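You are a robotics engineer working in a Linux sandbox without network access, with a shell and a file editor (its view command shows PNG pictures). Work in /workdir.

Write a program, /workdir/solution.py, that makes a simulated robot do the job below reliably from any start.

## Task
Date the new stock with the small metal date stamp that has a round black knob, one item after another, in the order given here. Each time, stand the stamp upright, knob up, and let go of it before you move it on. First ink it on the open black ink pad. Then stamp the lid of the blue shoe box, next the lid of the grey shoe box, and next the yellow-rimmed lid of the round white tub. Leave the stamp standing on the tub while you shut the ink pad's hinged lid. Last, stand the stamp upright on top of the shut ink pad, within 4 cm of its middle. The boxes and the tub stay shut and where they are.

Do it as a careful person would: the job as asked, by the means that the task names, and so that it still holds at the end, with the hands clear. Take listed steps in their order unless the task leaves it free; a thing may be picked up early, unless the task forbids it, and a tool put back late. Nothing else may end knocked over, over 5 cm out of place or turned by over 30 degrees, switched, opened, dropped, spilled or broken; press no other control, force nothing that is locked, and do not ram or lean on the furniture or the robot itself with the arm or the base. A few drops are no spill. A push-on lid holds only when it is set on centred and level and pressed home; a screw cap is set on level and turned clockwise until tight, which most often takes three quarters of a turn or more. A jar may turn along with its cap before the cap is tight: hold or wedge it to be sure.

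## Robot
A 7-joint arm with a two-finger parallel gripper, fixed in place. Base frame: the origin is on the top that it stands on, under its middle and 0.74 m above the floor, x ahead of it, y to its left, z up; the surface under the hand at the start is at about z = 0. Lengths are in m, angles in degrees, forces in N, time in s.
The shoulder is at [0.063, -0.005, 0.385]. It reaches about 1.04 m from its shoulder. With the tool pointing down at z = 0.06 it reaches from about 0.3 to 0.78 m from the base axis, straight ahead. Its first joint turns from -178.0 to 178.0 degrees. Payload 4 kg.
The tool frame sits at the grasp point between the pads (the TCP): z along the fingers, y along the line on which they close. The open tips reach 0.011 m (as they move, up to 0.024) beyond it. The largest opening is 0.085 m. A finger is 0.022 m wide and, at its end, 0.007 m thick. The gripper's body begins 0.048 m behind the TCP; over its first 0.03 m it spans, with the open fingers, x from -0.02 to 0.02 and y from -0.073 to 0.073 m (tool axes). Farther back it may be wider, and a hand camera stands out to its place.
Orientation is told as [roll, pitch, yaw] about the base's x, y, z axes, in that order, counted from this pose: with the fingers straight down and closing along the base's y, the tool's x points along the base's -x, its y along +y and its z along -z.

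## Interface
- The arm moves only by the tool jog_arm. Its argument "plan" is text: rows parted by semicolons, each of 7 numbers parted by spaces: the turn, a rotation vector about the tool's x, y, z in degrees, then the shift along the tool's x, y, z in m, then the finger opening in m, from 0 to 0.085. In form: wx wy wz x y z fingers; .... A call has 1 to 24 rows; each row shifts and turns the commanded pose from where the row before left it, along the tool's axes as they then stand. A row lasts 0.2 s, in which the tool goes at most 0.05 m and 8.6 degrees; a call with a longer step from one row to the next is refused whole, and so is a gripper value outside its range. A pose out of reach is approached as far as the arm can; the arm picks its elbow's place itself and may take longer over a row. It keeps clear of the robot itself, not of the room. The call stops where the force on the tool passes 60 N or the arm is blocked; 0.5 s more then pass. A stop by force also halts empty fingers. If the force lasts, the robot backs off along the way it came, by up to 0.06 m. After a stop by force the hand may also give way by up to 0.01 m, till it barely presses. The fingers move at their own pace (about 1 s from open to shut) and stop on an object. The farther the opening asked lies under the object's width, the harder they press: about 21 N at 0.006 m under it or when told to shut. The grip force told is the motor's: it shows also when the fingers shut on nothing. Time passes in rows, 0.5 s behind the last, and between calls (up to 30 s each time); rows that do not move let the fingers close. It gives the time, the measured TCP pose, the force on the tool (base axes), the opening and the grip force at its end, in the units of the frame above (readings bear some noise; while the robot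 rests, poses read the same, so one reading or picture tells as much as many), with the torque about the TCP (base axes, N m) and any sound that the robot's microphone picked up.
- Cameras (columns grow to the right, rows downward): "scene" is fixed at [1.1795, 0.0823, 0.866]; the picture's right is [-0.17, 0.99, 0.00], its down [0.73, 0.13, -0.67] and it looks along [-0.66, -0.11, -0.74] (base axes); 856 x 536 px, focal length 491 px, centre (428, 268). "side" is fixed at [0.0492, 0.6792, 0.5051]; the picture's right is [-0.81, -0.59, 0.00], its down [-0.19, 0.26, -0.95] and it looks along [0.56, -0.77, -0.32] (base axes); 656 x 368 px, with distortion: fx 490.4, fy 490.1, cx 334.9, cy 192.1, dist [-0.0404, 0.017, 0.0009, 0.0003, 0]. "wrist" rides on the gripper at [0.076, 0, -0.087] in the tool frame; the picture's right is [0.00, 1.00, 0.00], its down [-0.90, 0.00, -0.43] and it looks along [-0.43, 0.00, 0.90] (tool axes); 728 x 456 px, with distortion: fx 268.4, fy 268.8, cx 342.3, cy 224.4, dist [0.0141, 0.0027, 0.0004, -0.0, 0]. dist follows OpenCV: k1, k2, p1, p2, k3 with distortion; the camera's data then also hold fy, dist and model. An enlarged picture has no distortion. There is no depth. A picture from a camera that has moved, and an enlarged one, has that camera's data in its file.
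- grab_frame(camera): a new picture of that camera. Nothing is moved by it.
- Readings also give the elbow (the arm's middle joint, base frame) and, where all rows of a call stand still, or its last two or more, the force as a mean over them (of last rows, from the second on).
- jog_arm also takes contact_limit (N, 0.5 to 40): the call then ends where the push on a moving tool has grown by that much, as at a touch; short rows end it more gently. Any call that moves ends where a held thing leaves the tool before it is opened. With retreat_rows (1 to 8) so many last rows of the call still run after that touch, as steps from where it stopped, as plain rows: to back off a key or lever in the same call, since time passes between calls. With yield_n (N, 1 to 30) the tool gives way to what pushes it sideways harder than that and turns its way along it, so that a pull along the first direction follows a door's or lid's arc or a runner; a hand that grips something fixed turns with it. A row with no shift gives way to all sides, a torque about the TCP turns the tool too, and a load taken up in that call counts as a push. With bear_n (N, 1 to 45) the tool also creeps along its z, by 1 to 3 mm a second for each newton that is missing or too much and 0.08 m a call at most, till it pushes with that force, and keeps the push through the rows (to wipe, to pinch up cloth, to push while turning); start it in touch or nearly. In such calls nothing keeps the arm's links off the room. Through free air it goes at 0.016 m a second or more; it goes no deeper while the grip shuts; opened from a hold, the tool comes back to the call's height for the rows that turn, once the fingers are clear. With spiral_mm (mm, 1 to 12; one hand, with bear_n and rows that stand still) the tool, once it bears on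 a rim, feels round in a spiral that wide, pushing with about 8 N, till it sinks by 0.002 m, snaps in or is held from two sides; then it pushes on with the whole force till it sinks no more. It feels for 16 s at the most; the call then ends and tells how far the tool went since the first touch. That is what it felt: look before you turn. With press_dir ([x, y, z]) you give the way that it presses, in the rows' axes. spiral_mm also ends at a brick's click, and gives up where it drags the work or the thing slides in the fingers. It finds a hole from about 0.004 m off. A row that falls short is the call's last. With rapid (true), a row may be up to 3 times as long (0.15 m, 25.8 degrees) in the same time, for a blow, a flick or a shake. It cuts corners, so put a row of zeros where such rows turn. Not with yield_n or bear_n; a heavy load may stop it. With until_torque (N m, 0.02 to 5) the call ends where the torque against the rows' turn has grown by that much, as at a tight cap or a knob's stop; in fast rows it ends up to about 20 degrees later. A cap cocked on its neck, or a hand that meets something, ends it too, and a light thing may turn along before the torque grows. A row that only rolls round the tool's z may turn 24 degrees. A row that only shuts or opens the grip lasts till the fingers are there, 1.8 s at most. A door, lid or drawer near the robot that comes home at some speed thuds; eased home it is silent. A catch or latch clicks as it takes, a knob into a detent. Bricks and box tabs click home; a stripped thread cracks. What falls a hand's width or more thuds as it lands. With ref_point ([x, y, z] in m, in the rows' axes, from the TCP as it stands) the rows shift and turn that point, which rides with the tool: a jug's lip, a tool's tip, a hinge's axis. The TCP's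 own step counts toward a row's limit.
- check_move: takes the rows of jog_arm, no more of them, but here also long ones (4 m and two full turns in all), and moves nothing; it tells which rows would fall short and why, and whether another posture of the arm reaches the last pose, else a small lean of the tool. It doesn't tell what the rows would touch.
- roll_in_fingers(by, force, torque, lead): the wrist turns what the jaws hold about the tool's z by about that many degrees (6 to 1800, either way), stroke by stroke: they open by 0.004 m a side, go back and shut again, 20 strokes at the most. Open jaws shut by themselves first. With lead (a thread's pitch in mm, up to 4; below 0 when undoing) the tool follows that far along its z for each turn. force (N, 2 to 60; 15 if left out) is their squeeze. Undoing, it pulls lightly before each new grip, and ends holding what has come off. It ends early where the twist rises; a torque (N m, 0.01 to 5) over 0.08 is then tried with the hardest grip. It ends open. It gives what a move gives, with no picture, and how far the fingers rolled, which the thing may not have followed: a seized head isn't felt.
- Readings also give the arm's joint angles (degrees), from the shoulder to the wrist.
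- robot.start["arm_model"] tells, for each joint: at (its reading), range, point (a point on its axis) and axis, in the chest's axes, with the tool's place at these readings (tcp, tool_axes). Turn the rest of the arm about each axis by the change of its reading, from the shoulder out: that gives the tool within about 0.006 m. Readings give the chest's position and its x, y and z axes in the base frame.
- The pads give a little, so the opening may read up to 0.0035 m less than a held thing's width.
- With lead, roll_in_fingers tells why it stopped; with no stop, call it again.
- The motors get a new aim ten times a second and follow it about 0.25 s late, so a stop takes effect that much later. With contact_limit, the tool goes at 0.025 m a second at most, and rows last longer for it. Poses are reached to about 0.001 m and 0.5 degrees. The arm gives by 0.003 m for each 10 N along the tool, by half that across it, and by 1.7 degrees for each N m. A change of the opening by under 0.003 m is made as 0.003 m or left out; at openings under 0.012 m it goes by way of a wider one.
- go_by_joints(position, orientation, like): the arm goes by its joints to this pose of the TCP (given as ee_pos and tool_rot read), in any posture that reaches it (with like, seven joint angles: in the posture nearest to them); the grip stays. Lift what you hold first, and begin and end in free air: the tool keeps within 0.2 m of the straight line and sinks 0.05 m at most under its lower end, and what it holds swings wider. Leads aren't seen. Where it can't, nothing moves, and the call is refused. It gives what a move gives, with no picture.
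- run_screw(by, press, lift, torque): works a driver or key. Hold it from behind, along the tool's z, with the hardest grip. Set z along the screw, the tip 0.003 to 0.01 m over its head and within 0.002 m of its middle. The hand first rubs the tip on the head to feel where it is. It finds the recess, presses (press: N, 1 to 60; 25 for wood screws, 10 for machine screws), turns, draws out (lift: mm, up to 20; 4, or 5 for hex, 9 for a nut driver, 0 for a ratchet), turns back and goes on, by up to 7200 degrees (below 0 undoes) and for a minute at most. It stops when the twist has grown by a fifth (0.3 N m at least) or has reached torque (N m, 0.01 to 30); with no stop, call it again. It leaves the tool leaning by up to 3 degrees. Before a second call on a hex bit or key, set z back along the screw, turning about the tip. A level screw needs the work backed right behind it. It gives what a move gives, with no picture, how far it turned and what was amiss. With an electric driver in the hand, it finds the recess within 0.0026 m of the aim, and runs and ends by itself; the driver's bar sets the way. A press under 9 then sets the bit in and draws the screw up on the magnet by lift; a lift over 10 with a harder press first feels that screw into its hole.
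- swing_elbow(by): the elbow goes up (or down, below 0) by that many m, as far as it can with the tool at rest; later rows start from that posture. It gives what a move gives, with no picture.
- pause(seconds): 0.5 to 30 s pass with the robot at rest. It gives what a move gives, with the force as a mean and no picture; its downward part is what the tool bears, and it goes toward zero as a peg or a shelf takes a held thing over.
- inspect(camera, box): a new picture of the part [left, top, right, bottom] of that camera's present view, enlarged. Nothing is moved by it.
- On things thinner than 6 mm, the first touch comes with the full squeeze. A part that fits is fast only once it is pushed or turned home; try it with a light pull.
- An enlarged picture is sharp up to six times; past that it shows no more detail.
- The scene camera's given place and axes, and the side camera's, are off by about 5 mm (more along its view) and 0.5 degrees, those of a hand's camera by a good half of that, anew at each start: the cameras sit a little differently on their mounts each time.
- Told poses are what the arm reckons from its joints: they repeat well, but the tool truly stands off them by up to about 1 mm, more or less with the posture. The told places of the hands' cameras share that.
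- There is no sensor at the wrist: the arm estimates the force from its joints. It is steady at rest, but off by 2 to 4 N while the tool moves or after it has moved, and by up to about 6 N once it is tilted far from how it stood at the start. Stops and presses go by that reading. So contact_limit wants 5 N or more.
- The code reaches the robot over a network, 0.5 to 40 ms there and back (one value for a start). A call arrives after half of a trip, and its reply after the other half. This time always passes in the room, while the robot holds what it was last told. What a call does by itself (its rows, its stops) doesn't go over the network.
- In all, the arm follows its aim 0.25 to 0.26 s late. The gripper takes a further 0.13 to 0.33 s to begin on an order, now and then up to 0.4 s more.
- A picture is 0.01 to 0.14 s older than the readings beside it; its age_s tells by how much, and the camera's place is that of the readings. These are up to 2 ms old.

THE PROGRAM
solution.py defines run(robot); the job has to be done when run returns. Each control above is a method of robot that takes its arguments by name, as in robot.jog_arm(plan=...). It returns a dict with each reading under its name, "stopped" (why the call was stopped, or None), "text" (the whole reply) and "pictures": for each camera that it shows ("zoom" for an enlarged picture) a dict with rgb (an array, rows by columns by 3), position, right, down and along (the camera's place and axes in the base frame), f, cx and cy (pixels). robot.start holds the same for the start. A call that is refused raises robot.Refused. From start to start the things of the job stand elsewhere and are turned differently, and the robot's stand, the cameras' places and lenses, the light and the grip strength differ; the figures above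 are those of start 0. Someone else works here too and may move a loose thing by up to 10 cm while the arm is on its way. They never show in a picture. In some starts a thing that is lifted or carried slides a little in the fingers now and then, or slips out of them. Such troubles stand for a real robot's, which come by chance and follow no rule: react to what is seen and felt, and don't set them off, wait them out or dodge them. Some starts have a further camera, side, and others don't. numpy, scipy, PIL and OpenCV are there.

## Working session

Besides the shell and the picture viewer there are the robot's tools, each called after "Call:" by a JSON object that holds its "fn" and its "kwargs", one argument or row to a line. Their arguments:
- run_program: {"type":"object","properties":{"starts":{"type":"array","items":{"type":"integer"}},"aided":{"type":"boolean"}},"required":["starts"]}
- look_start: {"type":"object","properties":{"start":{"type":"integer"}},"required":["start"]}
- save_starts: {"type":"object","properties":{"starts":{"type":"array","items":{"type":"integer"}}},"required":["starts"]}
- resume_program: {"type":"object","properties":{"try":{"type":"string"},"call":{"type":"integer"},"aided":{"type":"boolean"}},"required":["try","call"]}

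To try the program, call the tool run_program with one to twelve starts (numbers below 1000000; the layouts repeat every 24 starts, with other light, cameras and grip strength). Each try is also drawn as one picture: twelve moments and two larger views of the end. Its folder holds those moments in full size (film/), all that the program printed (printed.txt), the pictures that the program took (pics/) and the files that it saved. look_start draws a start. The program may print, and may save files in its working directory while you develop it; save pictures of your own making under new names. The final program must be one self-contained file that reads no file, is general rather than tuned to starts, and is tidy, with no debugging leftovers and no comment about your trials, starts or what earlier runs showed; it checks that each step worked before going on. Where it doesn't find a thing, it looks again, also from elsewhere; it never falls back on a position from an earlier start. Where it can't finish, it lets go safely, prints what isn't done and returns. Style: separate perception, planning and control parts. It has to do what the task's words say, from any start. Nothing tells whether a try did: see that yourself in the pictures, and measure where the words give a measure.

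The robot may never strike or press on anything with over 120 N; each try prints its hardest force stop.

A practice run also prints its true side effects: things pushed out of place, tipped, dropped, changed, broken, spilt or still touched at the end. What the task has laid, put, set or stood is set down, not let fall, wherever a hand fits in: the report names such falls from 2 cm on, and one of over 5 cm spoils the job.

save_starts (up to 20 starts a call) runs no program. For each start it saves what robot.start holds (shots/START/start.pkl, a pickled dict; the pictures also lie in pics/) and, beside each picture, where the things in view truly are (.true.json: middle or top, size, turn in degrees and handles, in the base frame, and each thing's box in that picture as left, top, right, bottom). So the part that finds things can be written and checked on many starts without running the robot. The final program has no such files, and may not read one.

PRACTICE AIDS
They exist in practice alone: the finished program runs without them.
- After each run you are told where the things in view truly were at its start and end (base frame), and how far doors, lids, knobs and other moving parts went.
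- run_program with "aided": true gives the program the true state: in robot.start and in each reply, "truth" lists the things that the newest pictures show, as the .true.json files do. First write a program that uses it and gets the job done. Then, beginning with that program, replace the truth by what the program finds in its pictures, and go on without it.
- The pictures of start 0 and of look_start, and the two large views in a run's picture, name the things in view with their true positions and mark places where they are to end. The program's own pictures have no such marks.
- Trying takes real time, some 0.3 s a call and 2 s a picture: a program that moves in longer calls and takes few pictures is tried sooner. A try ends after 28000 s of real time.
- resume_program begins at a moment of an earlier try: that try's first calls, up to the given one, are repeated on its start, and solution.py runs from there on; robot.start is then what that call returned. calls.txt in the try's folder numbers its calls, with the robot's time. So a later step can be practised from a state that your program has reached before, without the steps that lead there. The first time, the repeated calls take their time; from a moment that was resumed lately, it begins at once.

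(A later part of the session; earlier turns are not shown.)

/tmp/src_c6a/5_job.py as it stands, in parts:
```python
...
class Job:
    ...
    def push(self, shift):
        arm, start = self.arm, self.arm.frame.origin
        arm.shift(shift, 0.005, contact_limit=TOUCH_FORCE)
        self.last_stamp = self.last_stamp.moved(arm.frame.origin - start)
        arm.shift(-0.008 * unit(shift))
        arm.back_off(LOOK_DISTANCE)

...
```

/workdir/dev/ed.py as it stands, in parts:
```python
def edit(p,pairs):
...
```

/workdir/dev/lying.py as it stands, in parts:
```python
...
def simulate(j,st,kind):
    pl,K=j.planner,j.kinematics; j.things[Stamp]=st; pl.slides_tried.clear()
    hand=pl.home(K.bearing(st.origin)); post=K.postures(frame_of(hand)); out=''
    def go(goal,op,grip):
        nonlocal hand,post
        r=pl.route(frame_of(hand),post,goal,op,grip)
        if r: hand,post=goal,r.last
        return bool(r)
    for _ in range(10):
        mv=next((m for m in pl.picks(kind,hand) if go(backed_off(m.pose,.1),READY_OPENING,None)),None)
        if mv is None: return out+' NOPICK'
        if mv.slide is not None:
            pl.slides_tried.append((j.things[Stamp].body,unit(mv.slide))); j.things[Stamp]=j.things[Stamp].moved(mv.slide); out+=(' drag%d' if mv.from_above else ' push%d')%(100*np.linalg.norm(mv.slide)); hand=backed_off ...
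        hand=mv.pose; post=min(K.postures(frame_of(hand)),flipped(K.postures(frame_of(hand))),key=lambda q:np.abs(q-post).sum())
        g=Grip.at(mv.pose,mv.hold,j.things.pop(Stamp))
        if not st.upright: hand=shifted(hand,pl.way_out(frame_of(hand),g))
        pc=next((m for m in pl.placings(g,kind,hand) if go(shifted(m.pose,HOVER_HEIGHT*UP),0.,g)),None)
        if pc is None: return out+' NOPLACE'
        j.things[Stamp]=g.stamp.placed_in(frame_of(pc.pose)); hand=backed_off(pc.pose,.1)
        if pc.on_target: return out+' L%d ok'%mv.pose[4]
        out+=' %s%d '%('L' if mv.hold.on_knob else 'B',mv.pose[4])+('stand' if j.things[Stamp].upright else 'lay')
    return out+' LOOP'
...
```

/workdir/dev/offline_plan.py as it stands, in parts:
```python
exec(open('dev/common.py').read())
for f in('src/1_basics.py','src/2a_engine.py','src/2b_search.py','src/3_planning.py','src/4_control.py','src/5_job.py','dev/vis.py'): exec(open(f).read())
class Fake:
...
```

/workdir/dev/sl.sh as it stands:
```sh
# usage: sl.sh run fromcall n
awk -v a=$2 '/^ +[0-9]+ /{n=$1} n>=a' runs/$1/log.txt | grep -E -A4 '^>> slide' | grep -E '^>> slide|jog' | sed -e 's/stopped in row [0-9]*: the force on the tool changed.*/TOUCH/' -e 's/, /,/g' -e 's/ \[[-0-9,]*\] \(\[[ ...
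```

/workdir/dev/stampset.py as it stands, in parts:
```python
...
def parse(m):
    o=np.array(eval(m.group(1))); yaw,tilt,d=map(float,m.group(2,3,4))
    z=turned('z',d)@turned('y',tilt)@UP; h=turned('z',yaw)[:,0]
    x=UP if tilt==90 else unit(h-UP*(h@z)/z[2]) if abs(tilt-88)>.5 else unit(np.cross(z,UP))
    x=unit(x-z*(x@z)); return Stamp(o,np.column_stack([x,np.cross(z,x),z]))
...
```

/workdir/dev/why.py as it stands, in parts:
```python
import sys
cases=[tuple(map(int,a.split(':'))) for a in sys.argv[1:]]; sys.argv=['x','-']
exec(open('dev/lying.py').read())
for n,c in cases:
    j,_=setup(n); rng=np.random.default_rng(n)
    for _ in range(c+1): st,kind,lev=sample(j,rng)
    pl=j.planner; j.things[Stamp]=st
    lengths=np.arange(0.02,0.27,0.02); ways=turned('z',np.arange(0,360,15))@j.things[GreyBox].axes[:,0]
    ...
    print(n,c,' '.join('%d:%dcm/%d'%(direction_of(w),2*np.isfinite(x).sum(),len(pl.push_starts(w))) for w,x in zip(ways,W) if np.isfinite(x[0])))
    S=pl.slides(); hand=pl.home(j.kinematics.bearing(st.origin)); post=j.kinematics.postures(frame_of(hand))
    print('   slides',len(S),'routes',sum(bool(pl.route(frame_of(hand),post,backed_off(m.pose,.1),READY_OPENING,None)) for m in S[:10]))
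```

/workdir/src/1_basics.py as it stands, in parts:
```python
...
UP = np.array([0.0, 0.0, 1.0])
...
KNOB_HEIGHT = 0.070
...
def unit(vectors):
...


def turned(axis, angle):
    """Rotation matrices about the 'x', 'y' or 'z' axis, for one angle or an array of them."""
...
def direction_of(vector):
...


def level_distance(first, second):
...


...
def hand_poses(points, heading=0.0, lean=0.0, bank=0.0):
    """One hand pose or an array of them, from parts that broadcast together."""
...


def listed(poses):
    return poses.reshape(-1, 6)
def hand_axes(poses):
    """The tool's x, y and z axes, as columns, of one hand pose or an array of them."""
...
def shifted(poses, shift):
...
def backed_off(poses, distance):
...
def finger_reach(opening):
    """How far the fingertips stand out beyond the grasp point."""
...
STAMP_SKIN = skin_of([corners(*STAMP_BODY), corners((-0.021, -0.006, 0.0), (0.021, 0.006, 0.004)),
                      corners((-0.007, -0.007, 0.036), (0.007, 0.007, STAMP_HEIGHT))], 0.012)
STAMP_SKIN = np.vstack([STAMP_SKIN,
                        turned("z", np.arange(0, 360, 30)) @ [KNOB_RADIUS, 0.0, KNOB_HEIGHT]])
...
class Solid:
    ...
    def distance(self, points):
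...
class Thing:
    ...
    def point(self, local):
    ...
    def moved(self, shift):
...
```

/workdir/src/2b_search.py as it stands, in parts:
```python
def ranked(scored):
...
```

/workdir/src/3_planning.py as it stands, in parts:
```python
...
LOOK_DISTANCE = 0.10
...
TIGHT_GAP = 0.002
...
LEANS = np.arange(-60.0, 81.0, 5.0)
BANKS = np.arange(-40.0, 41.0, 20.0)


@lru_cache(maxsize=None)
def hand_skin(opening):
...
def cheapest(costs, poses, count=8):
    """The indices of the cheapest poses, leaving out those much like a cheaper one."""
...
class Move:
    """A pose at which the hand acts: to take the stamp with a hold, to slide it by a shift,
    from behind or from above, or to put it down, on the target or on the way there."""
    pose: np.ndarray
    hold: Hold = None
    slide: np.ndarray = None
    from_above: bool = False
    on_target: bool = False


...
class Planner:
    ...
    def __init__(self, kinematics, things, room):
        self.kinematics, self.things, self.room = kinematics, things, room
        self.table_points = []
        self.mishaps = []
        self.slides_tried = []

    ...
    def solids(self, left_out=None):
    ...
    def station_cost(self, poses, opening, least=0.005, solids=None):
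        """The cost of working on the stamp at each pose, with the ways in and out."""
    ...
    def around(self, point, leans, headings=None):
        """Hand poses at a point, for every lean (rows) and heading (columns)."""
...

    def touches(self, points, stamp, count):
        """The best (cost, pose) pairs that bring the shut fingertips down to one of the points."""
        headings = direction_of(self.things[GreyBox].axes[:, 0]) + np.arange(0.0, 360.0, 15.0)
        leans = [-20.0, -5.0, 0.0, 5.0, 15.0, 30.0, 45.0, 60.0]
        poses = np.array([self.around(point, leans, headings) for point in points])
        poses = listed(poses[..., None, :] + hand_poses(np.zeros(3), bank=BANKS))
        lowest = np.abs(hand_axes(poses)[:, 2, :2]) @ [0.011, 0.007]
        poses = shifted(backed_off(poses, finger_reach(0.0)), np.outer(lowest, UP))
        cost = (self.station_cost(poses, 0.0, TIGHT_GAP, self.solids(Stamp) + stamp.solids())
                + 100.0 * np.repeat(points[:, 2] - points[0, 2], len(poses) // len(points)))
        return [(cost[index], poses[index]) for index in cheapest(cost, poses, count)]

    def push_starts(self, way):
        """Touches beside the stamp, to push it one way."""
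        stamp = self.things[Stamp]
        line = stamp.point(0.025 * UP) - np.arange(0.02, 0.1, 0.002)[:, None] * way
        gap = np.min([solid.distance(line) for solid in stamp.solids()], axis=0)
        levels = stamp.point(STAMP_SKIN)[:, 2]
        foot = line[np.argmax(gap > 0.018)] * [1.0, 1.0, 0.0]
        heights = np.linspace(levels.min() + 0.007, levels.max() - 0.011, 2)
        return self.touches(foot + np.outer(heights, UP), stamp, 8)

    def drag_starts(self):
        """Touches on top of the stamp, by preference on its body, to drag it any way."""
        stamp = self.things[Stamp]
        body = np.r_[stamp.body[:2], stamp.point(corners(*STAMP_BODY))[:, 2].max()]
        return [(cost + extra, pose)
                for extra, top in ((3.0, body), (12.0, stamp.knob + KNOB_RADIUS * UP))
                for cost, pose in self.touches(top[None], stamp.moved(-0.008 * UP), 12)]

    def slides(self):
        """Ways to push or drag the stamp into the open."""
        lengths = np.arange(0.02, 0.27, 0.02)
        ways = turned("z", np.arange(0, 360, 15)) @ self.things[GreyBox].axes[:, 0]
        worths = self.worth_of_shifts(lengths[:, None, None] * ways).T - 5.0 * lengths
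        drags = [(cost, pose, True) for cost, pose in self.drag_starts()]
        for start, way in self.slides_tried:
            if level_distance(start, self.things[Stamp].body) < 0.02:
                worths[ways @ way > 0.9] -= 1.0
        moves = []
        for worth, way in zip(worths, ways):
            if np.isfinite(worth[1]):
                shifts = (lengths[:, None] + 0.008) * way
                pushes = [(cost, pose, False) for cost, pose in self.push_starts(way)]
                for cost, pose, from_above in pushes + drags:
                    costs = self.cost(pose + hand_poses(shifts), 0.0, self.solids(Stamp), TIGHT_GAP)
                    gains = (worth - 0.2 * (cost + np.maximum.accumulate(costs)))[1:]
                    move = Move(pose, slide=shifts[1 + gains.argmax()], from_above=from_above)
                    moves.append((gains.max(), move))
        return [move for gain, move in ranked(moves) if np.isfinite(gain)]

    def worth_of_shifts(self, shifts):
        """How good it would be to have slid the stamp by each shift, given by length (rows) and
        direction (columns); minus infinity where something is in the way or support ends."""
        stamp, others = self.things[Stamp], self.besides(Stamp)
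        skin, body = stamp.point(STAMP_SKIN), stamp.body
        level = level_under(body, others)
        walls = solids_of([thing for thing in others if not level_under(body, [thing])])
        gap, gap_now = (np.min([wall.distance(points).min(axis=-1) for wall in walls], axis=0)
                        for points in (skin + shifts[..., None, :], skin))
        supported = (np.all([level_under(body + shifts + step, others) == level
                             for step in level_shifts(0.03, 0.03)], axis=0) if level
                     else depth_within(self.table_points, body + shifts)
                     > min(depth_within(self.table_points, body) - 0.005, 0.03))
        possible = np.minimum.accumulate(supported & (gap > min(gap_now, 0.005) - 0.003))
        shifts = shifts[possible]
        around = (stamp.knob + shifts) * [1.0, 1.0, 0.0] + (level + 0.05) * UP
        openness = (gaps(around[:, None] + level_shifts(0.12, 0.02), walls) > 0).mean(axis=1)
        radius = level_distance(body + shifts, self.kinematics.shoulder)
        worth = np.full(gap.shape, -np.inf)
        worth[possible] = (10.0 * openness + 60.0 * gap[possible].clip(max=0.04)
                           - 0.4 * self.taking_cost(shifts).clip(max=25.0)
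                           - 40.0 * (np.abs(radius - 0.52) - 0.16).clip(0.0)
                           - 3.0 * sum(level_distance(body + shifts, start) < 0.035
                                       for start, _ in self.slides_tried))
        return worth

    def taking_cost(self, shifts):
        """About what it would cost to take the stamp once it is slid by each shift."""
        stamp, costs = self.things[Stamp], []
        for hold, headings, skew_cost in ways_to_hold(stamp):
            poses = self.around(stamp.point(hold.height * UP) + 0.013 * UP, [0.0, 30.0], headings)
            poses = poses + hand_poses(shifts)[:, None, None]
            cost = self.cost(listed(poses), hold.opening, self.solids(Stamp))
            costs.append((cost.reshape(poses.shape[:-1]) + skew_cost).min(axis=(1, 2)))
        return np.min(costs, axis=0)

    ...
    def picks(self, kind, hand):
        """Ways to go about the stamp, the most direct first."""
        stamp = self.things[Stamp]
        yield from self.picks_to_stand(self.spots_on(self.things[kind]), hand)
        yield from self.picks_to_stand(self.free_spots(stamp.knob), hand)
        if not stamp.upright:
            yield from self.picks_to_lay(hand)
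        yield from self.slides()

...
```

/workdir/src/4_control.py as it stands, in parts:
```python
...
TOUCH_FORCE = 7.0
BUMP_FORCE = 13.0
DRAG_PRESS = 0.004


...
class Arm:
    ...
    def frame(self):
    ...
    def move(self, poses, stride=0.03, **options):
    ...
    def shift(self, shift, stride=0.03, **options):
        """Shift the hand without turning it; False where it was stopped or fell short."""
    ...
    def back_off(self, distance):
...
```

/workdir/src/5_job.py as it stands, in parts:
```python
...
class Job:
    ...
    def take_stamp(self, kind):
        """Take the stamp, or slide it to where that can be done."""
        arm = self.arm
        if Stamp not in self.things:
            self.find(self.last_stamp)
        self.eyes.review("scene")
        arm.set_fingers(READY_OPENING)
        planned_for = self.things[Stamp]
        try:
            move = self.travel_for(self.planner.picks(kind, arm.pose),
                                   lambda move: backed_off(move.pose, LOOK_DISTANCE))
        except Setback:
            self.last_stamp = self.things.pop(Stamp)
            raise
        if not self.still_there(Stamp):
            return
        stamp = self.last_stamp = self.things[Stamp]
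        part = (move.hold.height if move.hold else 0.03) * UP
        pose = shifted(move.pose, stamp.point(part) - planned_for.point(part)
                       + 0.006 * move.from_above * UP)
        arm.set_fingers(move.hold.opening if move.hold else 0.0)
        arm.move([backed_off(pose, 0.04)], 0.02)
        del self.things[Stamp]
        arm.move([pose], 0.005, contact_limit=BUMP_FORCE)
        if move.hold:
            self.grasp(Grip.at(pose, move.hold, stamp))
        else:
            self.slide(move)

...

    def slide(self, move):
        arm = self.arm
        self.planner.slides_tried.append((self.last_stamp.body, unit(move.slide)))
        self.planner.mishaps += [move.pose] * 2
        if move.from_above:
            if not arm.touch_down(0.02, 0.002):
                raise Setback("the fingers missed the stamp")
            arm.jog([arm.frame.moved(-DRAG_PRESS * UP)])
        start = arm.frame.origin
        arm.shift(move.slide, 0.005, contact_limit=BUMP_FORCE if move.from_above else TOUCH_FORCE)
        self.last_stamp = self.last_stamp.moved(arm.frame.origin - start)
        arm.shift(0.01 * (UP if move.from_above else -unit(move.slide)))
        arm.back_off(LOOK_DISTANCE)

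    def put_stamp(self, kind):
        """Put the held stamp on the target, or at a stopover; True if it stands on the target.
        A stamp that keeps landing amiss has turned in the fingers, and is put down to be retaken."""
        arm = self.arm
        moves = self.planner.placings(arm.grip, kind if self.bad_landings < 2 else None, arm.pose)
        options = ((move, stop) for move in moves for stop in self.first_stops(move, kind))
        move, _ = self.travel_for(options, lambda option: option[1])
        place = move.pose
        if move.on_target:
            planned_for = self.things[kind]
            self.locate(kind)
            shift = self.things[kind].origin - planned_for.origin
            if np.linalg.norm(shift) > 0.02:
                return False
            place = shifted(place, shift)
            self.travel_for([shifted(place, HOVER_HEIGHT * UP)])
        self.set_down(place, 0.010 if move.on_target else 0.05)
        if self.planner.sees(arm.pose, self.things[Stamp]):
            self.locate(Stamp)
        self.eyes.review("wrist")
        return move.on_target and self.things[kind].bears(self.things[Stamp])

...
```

```bash
cd /workdir; cp -r src /tmp/src_c7a; cat > /tmp/e1.py <<'EOF'
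import sys; sys.path.insert(0,'/workdir/dev')
from ed import edit
edit('3_planning.py',[
(('    def touches(self, points, stamp, count):','    def worth_of_shifts'),
'''    def push_starts(self, way):
        """The best (cost, pose) pairs that bring the shut fingertips down behind the stamp."""
        stamp = self.things[Stamp]
        levels = stamp.point(STAMP_SKIN)[:, 2]
        heights = levels.min() + np.array([0.007, 0.016])
        points, extras = [], []
        for part, off_middle in PUSHED_PARTS[:1 if stamp.upright else None]:
            line = stamp.point(part * UP) - np.arange(0.01, 0.1, 0.002)[:, None] * way
            gap = np.min([solid.distance(line) for solid in stamp.solids()], axis=0)
            points += [np.r_[line[np.argmax(gap > 0.018), :2], height] for height in heights]
            extras += [off_middle, off_middle + 1.0]
        headings = direction_of(self.things[GreyBox].axes[:, 0]) + np.arange(0.0, 360.0, 15.0)
        poses = np.array([self.around(point, PUSH_LEANS, headings) for point in points])
        poses = listed(poses[..., None, :] + hand_poses(np.zeros(3), bank=BANKS))
        lowest = np.abs(hand_axes(poses)[:, 2, :2]) @ [0.011, 0.007]
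        poses = shifted(backed_off(poses, finger_reach(0.0)), np.outer(lowest, UP))
        cost = (self.station_cost(poses, 0.0, TIGHT_GAP, self.solids())
                + np.repeat(extras, len(poses) // len(points)))
        usable = np.isfinite(cost)
        onward = self.cost(shifted(poses[usable], 0.028 * way), 0.0, self.solids(Stamp), TIGHT_GAP)
        return [(cost[usable][index], poses[usable][index])
                for index in cheapest(cost[usable] + onward, poses[usable])]

    def pushes(self):
        """Ways to push the stamp into the open."""
        lengths = np.arange(0.02, 0.27, 0.02)
        ways = turned("z", np.arange(0, 360, 15)) @ self.things[GreyBox].axes[:, 0]
        worths = self.worth_of_shifts(lengths[:, None, None] * ways).T - 5.0 * lengths
        worths[:, 0] -= 2.0
        for start, way in self.pushes_tried:
            if level_distance(start, self.things[Stamp].body) < 0.02:
                worths[ways @ way > 0.9] -= 1.0
        moves = []
        for worth, way in zip(worths, ways):
            if np.isfinite(worth[0]):
                shifts = (lengths[:, None] + 0.008) * way
                for cost, pose in self.push_starts(way):
                    costs = self.cost(pose + hand_poses(shifts), 0.0, self.solids(Stamp), TIGHT_GAP)
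                    gains = worth - 0.2 * (cost + np.maximum.accumulate(costs))
                    moves.append((gains.max(), Move(pose, push=shifts[gains.argmax()])))
        return [move for gain, move in ranked(moves) if np.isfinite(gain)]

'''),
('for start, _ in self.slides_tried','for start, _ in self.pushes_tried'),
('        self.slides_tried = []','        self.pushes_tried = []'),
('yield from self.slides()','yield from self.pushes()'),
('BANKS = np.arange(-40.0, 41.0, 20.0)\n','''BANKS = np.arange(-40.0, 41.0, 20.0)
PUSH_LEANS = (-20.0, -5.0, 0.0, 5.0, 15.0, 30.0, 45.0, 60.0)
PUSHED_PARTS = ((0.025, 0.0), (0.012, 5.0), (0.040, 5.0), (KNOB_HEIGHT, 12.0))
'''),
('''to slide it by a shift,
    from behind or from above, or to put it down, on the target or on the way there."""''','''to push it by a shift,
    or to put it down, on the target or on the way there."""'''),
('''    slide: np.ndarray = None
    from_above: bool = False
''','''    push: np.ndarray = None
'''),
('to have slid the stamp by','to have pushed the stamp by'),
('once it is slid by','once it is pushed by'),
])
edit('4_control.py',[('DRAG_PRESS = 0.004\n','')])
edit('5_job.py',[
('or slide it to where','or push it to where'),
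('''        pose = shifted(move.pose, stamp.point(part) - planned_for.point(part)
                       + 0.006 * move.from_above * UP)
''','''        pose = shifted(move.pose, stamp.point(part) - planned_for.point(part))
'''),
('            self.slide(move)','            self.push(move)'),
(('    def slide(self, move):','    def put_stamp'),'''    def push(self, move):
        arm = self.arm
        self.planner.pushes_tried.append((self.last_stamp.body, unit(move.push)))
        self.planner.mishaps += [move.pose] * 2
        start = arm.frame.origin
        arm.shift(move.push, 0.005, contact_limit=TOUCH_FORCE)
        self.last_stamp = self.last_stamp.moved(arm.frame.origin - start)
        arm.shift(-0.01 * unit(move.push))
        arm.back_off(LOOK_DISTANCE)

'''),
])
EOF
python3 /tmp/e1.py; grep -n "slide\|from_above\|drag" src/*.py dev/tap.py dev/offline_plan.py dev/lying_case.py dev/why.py dev/sl.sh
sed -i "s/slides_tried/pushes_tried/g; s/mv\.slide/mv.push/g; s/(' drag%d' if mv.from_above else ' push%d')/' push%d'/; /NODRAG/d" dev/lying.py; sed -i 's/pl.slides()/pl.pushes()/' dev/why.py; cat dev/offline_plan.py dev/build.sh dev/tap.py
```

```text
dev/tap.py:58:    if isinstance(x,Move): return 'Move(%s %s %s)'%(brief(x.pose),x.hold or brief(x.slide),(x.on_target,x.from_above))
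dev/tap.py:78:    for n in('take_stamp','put_stamp','slide','find','examine','recover','shut_pad','inspect_pad','go_home','set_down','withdraw'): trace(Job,n,True)
dev/tap.py:84:    print('calls',tap.n,'pics',tap.pics,'clock',tap.last['clock'],'cpu %.0f'%(time.process_time()-tap.t0),{k:count.get(k,0) for k in('take_stamp','put_stamp','slide','find','shut_pad','go_home')})
dev/why.py:11:    S=pl.slides(); hand=pl.home(j.kinematics.bearing(st.origin)); post=j.kinematics.postures(frame_of(hand))
dev/why.py:12:    print('   slides',len(S),'routes',sum(bool(pl.route(frame_of(hand),post,backed_off(m.pose,.1),READY_OPENING,None)) for m in S[:10]))
dev/sl.sh:2:awk -v a=$2 '/^ +[0-9]+ /{n=$1} n>=a' runs/$1/log.txt | grep -E -A4 '^>> slide' | grep -E '^>> slide|jog' | sed -e 's/stopped in row [0-9]*: the force on the tool changed.*/TOUCH/' -e 's/, /,/g' -e 's/ \[[-0-9,]*\] \(\[[-0-9,]*\]\)/ \1/' | cut -c1-130 | head -$3
exec(open('dev/common.py').read())
for f in('src/1_basics.py','src/2a_engine.py','src/2b_search.py','src/3_planning.py','src/4_control.py','src/5_job.py','dev/vis.py'): exec(open(f).read())
class Fake:
    def __init__(s,st): s.start=st
def setup(n):
    s,k=shot(n); j=Job(Fake(s)); T=true_things(k)
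    err=[round(1000*np.linalg.norm(j.things[k].origin-T[k].origin)) if k in j.things else None for k in KINDS]
    j.things.update(T); j.planner.note_table(); return j,err
if __name__=='__main__':
  for n in range(int(sys.argv[1]),int(sys.argv[2])):
    t0=time.time(); j,err=setup(n); pl=j.planner; K=j.kinematics; line=f'{n} {err} '
    hand=pl.viewpoints(j.things[Pad],.27,4)[0]; j4=0; post=K.postures(frame_of(hand))
    assert np.allclose(K.forward(post)[2].axes,hand_axes(hand)) and np.allclose(K.forward(flipped(post))[2].origin,hand[:3])
    def go(goal,op,grip):
        global hand,j4
        global post
        r=pl.route(frame_of(hand),post,goal,op,grip)
        if r: j4=max(j4,r.first[3],r.last[3]); post=r.last; fl=np.abs(r.last-r.first)[4]>120
        hand=goal; return ('F' if fl else '') if r else '!'
    for i,kind in enumerate((Pad,BlueBox,GreyBox,Tub,Pad)):
        if i==4:
            sw=pl.lid_sweeps(hand); line+=' lid(%d,%d)'%(K.swing(sw[0][0]),sw[0][0][4])+go(sw[0][0],READY_OPENING,None); j.things[Pad]=replace(j.things[Pad],lid_angle=0.)
        mv=next(pl.picks(kind,hand)); f=go(backed_off(mv.pose,.1),READY_OPENING,None); hand=mv.pose
        g=Grip.at(mv.pose,mv.hold,j.things.pop(Stamp)); pc=next(pl.placings(g,kind,hand)); lo=pl.lookouts(pc.pose,g,j.things[kind]); f+=go(lo[0],0.,g); f+=go(shifted(pc.pose,HOVER_HEIGHT*UP),0.,g)
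        j.things[Stamp]=g.stamp.placed_in(frame_of(pc.pose)); hand=backed_off(pc.pose,.1)
        line+=' %s[L%d %d>%d o%d c%.0f+%.0f%s%s%s]'%(kind.__name__[0],mv.pose[4],K.swing(mv.pose),K.swing(pc.pose),1000*level_distance(j.things[Stamp].origin,j.things[kind].origin),pl.arm_cost(K.postures(frame_of(mv.pose[None])))[0],pl.arm_cost(K.postures(frame_of(pc.pose[None])))[0],'' if pc.on_target else ' STOPOVER',' b%du%d'%(100*level_distance(lo[0],pc.pose),100*(lo[0][2]-pc.pose[2])+.1) if len(lo)>1 else ' NOLOOK',f)
    print(line,'J4',round(j4),'%.0fs'%(time.time()-t0),flush=True)
cd /workdir; cat src/1_basics.py src/2a_engine.py src/2b_search.py src/3_planning.py src/4_control.py src/5_job.py > ${OUT:-solution.py}; for f in "$@"; do cat $f >> ${OUT:-solution.py}; done


import pickle, time
class Tap:
    """dev wrapper: logs calls and truth"""
    def __init__(s,robot):
        s.robot=robot; s.start=robot.start; s.Refused=robot.Refused; s.n=0; s.known={}; s.last=robot.start; s.f=open('log.txt','w'); s.t0=time.process_time(); s.pics=0
        s.note(robot.start,'start')
    def log(s,*a): print(*a,file=s.f,flush=True)
    def note(s,r,name):
        if 'ee_pos' in r: s.last=r
        for t in r.get('truth',[]):
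            key=t['name']
            if key=='box lid':
                old=[k for k in s.known if k.startswith('box') and np.linalg.norm(np.subtract(s.known[k]['centre'],t['centre']))<0.2]
                key=old[0] if old else 'box%d'%sum(k.startswith('box') for k in s.known)
            elif key not in('date stamp','ink pad','ink pad lid','lid'): continue
            if key in s.known and key!='date stamp' and key!='ink pad lid' and np.linalg.norm(np.subtract(s.known[key]['centre'],t['centre']))>0.003:
                for out in(print,s.log): out('MOVED',s.last['clock'],key,s.known[key]['centre'],t['centre'],s.known[key].get('yaw'),t.get('yaw'))
            s.known[key]=t
        if r.get('pictures'):
            s.pics+=1
            pics={k:dict(v,rgb=cv2.imencode('.jpg',v['rgb'],[1,97])[1]) for k,v in r['pictures'].items()}
            pickle.dump(dict(tag=name,pictures=pics,known=dict(s.known),reading={k:v for k,v in s.last.items() if k not in('pictures','truth')}),open('rec%03d.pkl'%s.n,'wb'))
    def __getattr__(s,name):
        f=getattr(s.robot,name)
        def call(**k):
            try: r=f(**k)
            except s.Refused as e: s.log('   REFUSED',name,str(e)[:300]); raise
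            s.n+=1; s.note(r,name)
            if name=='check_move':
                if 'short' in r['text']: s.log('  ',s.n,'chk',r['text'][:170])
            elif 'ee_pos' in r:
                extra=[l for l in r['text'].split('\n') if l.split(':')[0] not in('clock','ee_pos','tool_rot','contact_force','ft_torque','opening','gripper_force','joint angles','elbow','chest position','chest axes','mean force',"joints allow a turn about the tool's z of")]
                s.log('  ',s.n,name[:3],r['clock'],r['ee_pos'],r['tool_rot'],r['opening'],np.round(r['joint angles']).astype(int).tolist(),np.round(r['contact_force']).astype(int).tolist(),r['stopped'] or '',str(extra)[:260] if extra else '')
                if any(w in r['text'] for w in('leant','blocked','left the')): print('NOTE',s.n,r['clock'],str(extra)[:200])
            else: s.log('  ',s.n,name,k)
            return r
        return call
def brief(x,tap=None):
    if isinstance(x,Thing):
        out='%s(%s yaw %.0f'%(type(x).__name__,np.round(x.origin,3).tolist(),direction_of(x.axes[:,0]))
        if isinstance(x,Stamp): out+=' tilt %.0f dir %.0f'%(x.tilt,direction_of(x.axes[:,2]))
        if isinstance(x,Pad): out+=' lid %.0f'%x.lid_angle
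        keys={Stamp:['date stamp'],Pad:['ink pad'],Tub:['lid']}.get(type(x),['box0','box1'])
        ts=[tap.known[k] for k in keys if k in tap.known] if tap else []
        if ts:
            c=x.point([0,0,.0405]) if isinstance(x,Stamp) else x.origin
            t=min(ts,key=lambda t:np.linalg.norm(c[:2]-t['centre'][:2]))
            out+=' ERR %s tyaw %s'%(np.round((c-t['centre'])*1000)[:3 if isinstance(x,Stamp) else 2].astype(int).tolist(),t.get('yaw'))
            if isinstance(x,Stamp): out+=' ttilt %s'%t.get('tilt')
            if isinstance(x,Pad) and 'ink pad lid' in tap.known: out+=' tlid %s'%tap.known['ink pad lid']['now']
        return out+')'
    if isinstance(x,np.ndarray): return str(np.round(x,3).tolist()) if x.size<8 else 'array%s'%(x.shape,)
    if isinstance(x,(list,tuple)): return '['+', '.join(brief(y,tap) for y in x[:5])+']'
    if isinstance(x,float): return '%.3f'%x
    if isinstance(x,type): return x.__name__
    if isinstance(x,Move): return 'Move(%s %s %s)'%(brief(x.pose),x.hold or brief(x.slide),(x.on_target,x.from_above))
    if isinstance(x,(bool,int,str,type(None),np.bool_)): return str(x)
    return '..'
_run=run
def run(robot):
    tap=Tap(robot); count={}
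    def trace(cls,name,loud=False,after=None):
        f=getattr(cls,name)
        def g(self,*a,**k):
            count[name]=count.get(name,0)+1; head='%s(%s)'%(name,', '.join(brief(x) for x in a if not callable(x) or isinstance(x,type)))
            if loud: tap.log('>>',head)
            t=time.process_time()
            try: r=f(self,*a,**k)
            except (Setback,Unfinished) as e:
                tap.log('<<',name,'RAISED',repr(e))
                if not getattr(e,'told',0): print('SETBACK',tap.n,tap.last['clock'],name,e); e.told=1
                raise
            tap.log('<<',head if not loud else name,'->',brief(r,tap),after(self) if after else '','%.1fs'%(time.process_time()-t)); return r
        setattr(cls,name,g)
    allthings=lambda s:'\n      '+'\n      '.join(brief(t,tap) for t in s.things.values())
    for n in('take_stamp','put_stamp','slide','find','examine','recover','shut_pad','inspect_pad','go_home','set_down','withdraw'): trace(Job,n,True)
    for n in('still_there','travel_for'): trace(Job,n)
    for n in('measure','candidates','sight'): trace(Eyes,n)
    trace(Eyes,'discover',after=allthings); trace(Eyes,'review',after=allthings); trace(Eyes,'measure_lid',after=lambda s:brief(s.things[Pad],tap))
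    if 'extra_traces' in globals(): extra_traces(trace,tap)
    _run(tap)
    print('calls',tap.n,'pics',tap.pics,'clock',tap.last['clock'],'cpu %.0f'%(time.process_time()-tap.t0),{k:count.get(k,0) for k in('take_stamp','put_stamp','slide','find','shut_pad','go_home')})
```

```bash
cd /workdir; sed -i "s/x.hold or brief(x.slide),(x.on_target,x.from_above))/x.hold or brief(x.push),x.on_target)/; s/'slide'/'push'/g" dev/tap.py; sed -i 's/>> slide/>> push/g' dev/sl.sh
export OMP_NUM_THREADS=1; (HARD=1 timeout 560 python3 dev/lying.py 0 10 10 > /tmp/h1.txt 2>&1 &) ; HARD=1 timeout 560 python3 dev/lying.py 10 20 10 > /tmp/h2.txt 2>&1; sleep 5; cat /tmp/h1.txt /tmp/h2.txt | wc -l; cat /tmp/h1.txt /tmp/h2.txt | grep -v " ok "; cat /tmp/h1.txt /tmp/h2.txt | grep -c push;  cat /tmp/h1.txt /tmp/h2.txt | grep push | grep " ok " | head -20
```

```text
153
2 9 Pad [0.66, 0.74, 0.02] r0.95 dir-69 wall1  push4 push4 NOPICK 3s
4 9 Tub [0.91, -0.18, 0.02] r0.87 dir-127 wall1  push4 NOPICK 2s
5 8 GreyBox [0.76, -0.23, 0.02] r0.73 dir-100 wall0  push2 push2 push2 NOPICK 13s
10 6 GreyBox [0.28, -0.06, 0.02] r0.23 dir-135 wall1  push4 NOPICK 9s
72
0 0 Tub [0.65, 0.07, 0.02] r0.59 dir91 wall3  push16 L-10 ok 21s
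0 1 GreyBox [0.63, -0.31, 0.02] r0.65 dir20 wall1  push20 L-10 ok 3s
0 2 BlueBox [0.63, -0.02, 0.02] r0.57 dir-102 wall3  push12 B0 lay L40 ok 12s
0 7 GreyBox [0.63, -0.3, 0.02] r0.64 dir-69 wall2  push16 L-10 ok 5s
1 0 Tub [0.63, -0.14, 0.02] r0.59 dir-47 wall1  push20 L-10 ok 10s
1 2 BlueBox [0.61, -0.09, 0.02] r0.55 dir-58 wall1  push16 B0 lay L-15 ok 16s
1 3 Tub [0.66, -0.14, 0.02] r0.61 dir-23 wall1  push16 L-15 ok 12s
1 4 BlueBox [0.72, -0.13, 0.02] r0.67 dir11 wall0  push12 L0 lay L-10 ok 8s
1 6 Tub [0.63, -0.11, 0.02] r0.58 dir-16 wall1  push16 B0 lay L-40 ok 17s
1 7 BlueBox [0.6, -0.07, 0.02] r0.54 dir-74 wall1  push14 L-10 ok 16s
2 1 Tub [0.53, 0.44, 0.02] r0.64 dir147 wall2  push8 L-10 ok 5s
2 2 Tub [0.65, 0.63, 0.02] r0.86 dir21 wall1  push10 L20 lay L-10 ok 9s
2 3 BlueBox [0.51, 0.48, 0.02] r0.66 dir100 wall2  push6 L-10 ok 14s
2 4 Pad [0.61, 0.51, 0.02] r0.74 dir37 wall1  push6 L10 lay L-30 ok 5s
2 5 BlueBox [0.57, 0.46, 0.02] r0.69 dir-21 wall1  push8 L20 lay L-10 ok 17s
2 6 BlueBox [0.52, 0.43, 0.02] r0.63 dir23 wall2  push4 L10 lay L-30 ok 16s
3 1 Tub [0.33, -0.16, 0.02] r0.31 dir-120 wall1  push10 B-30 lay L-15 ok 8s
3 4 BlueBox [0.68, -0.16, 0.02] r0.64 dir-4 wall1  push12 B0 lay L-10 ok 11s
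3 6 Tub [0.48, -0.11, 0.02] r0.43 dir9 wall1  push4 B-10 lay L-10 ok 30s
4 0 Tub [0.8, -0.12, 0.02] r0.75 dir55 wall1  push14 L-10 ok 8s
```

```bash
cd /workdir; cut -d' ' -f1,2 /tmp/h1.txt | tail -1; cut -d' ' -f1,2 /tmp/h2.txt | tail -1; bash dev/build.sh dev/tap.py dev/seed.py dev/drop.py; cat dev/seed.py; python3 -c "import ast;ast.parse(open('solution.py').read())"
```

```text
6 7
18 4
SEED=7
```

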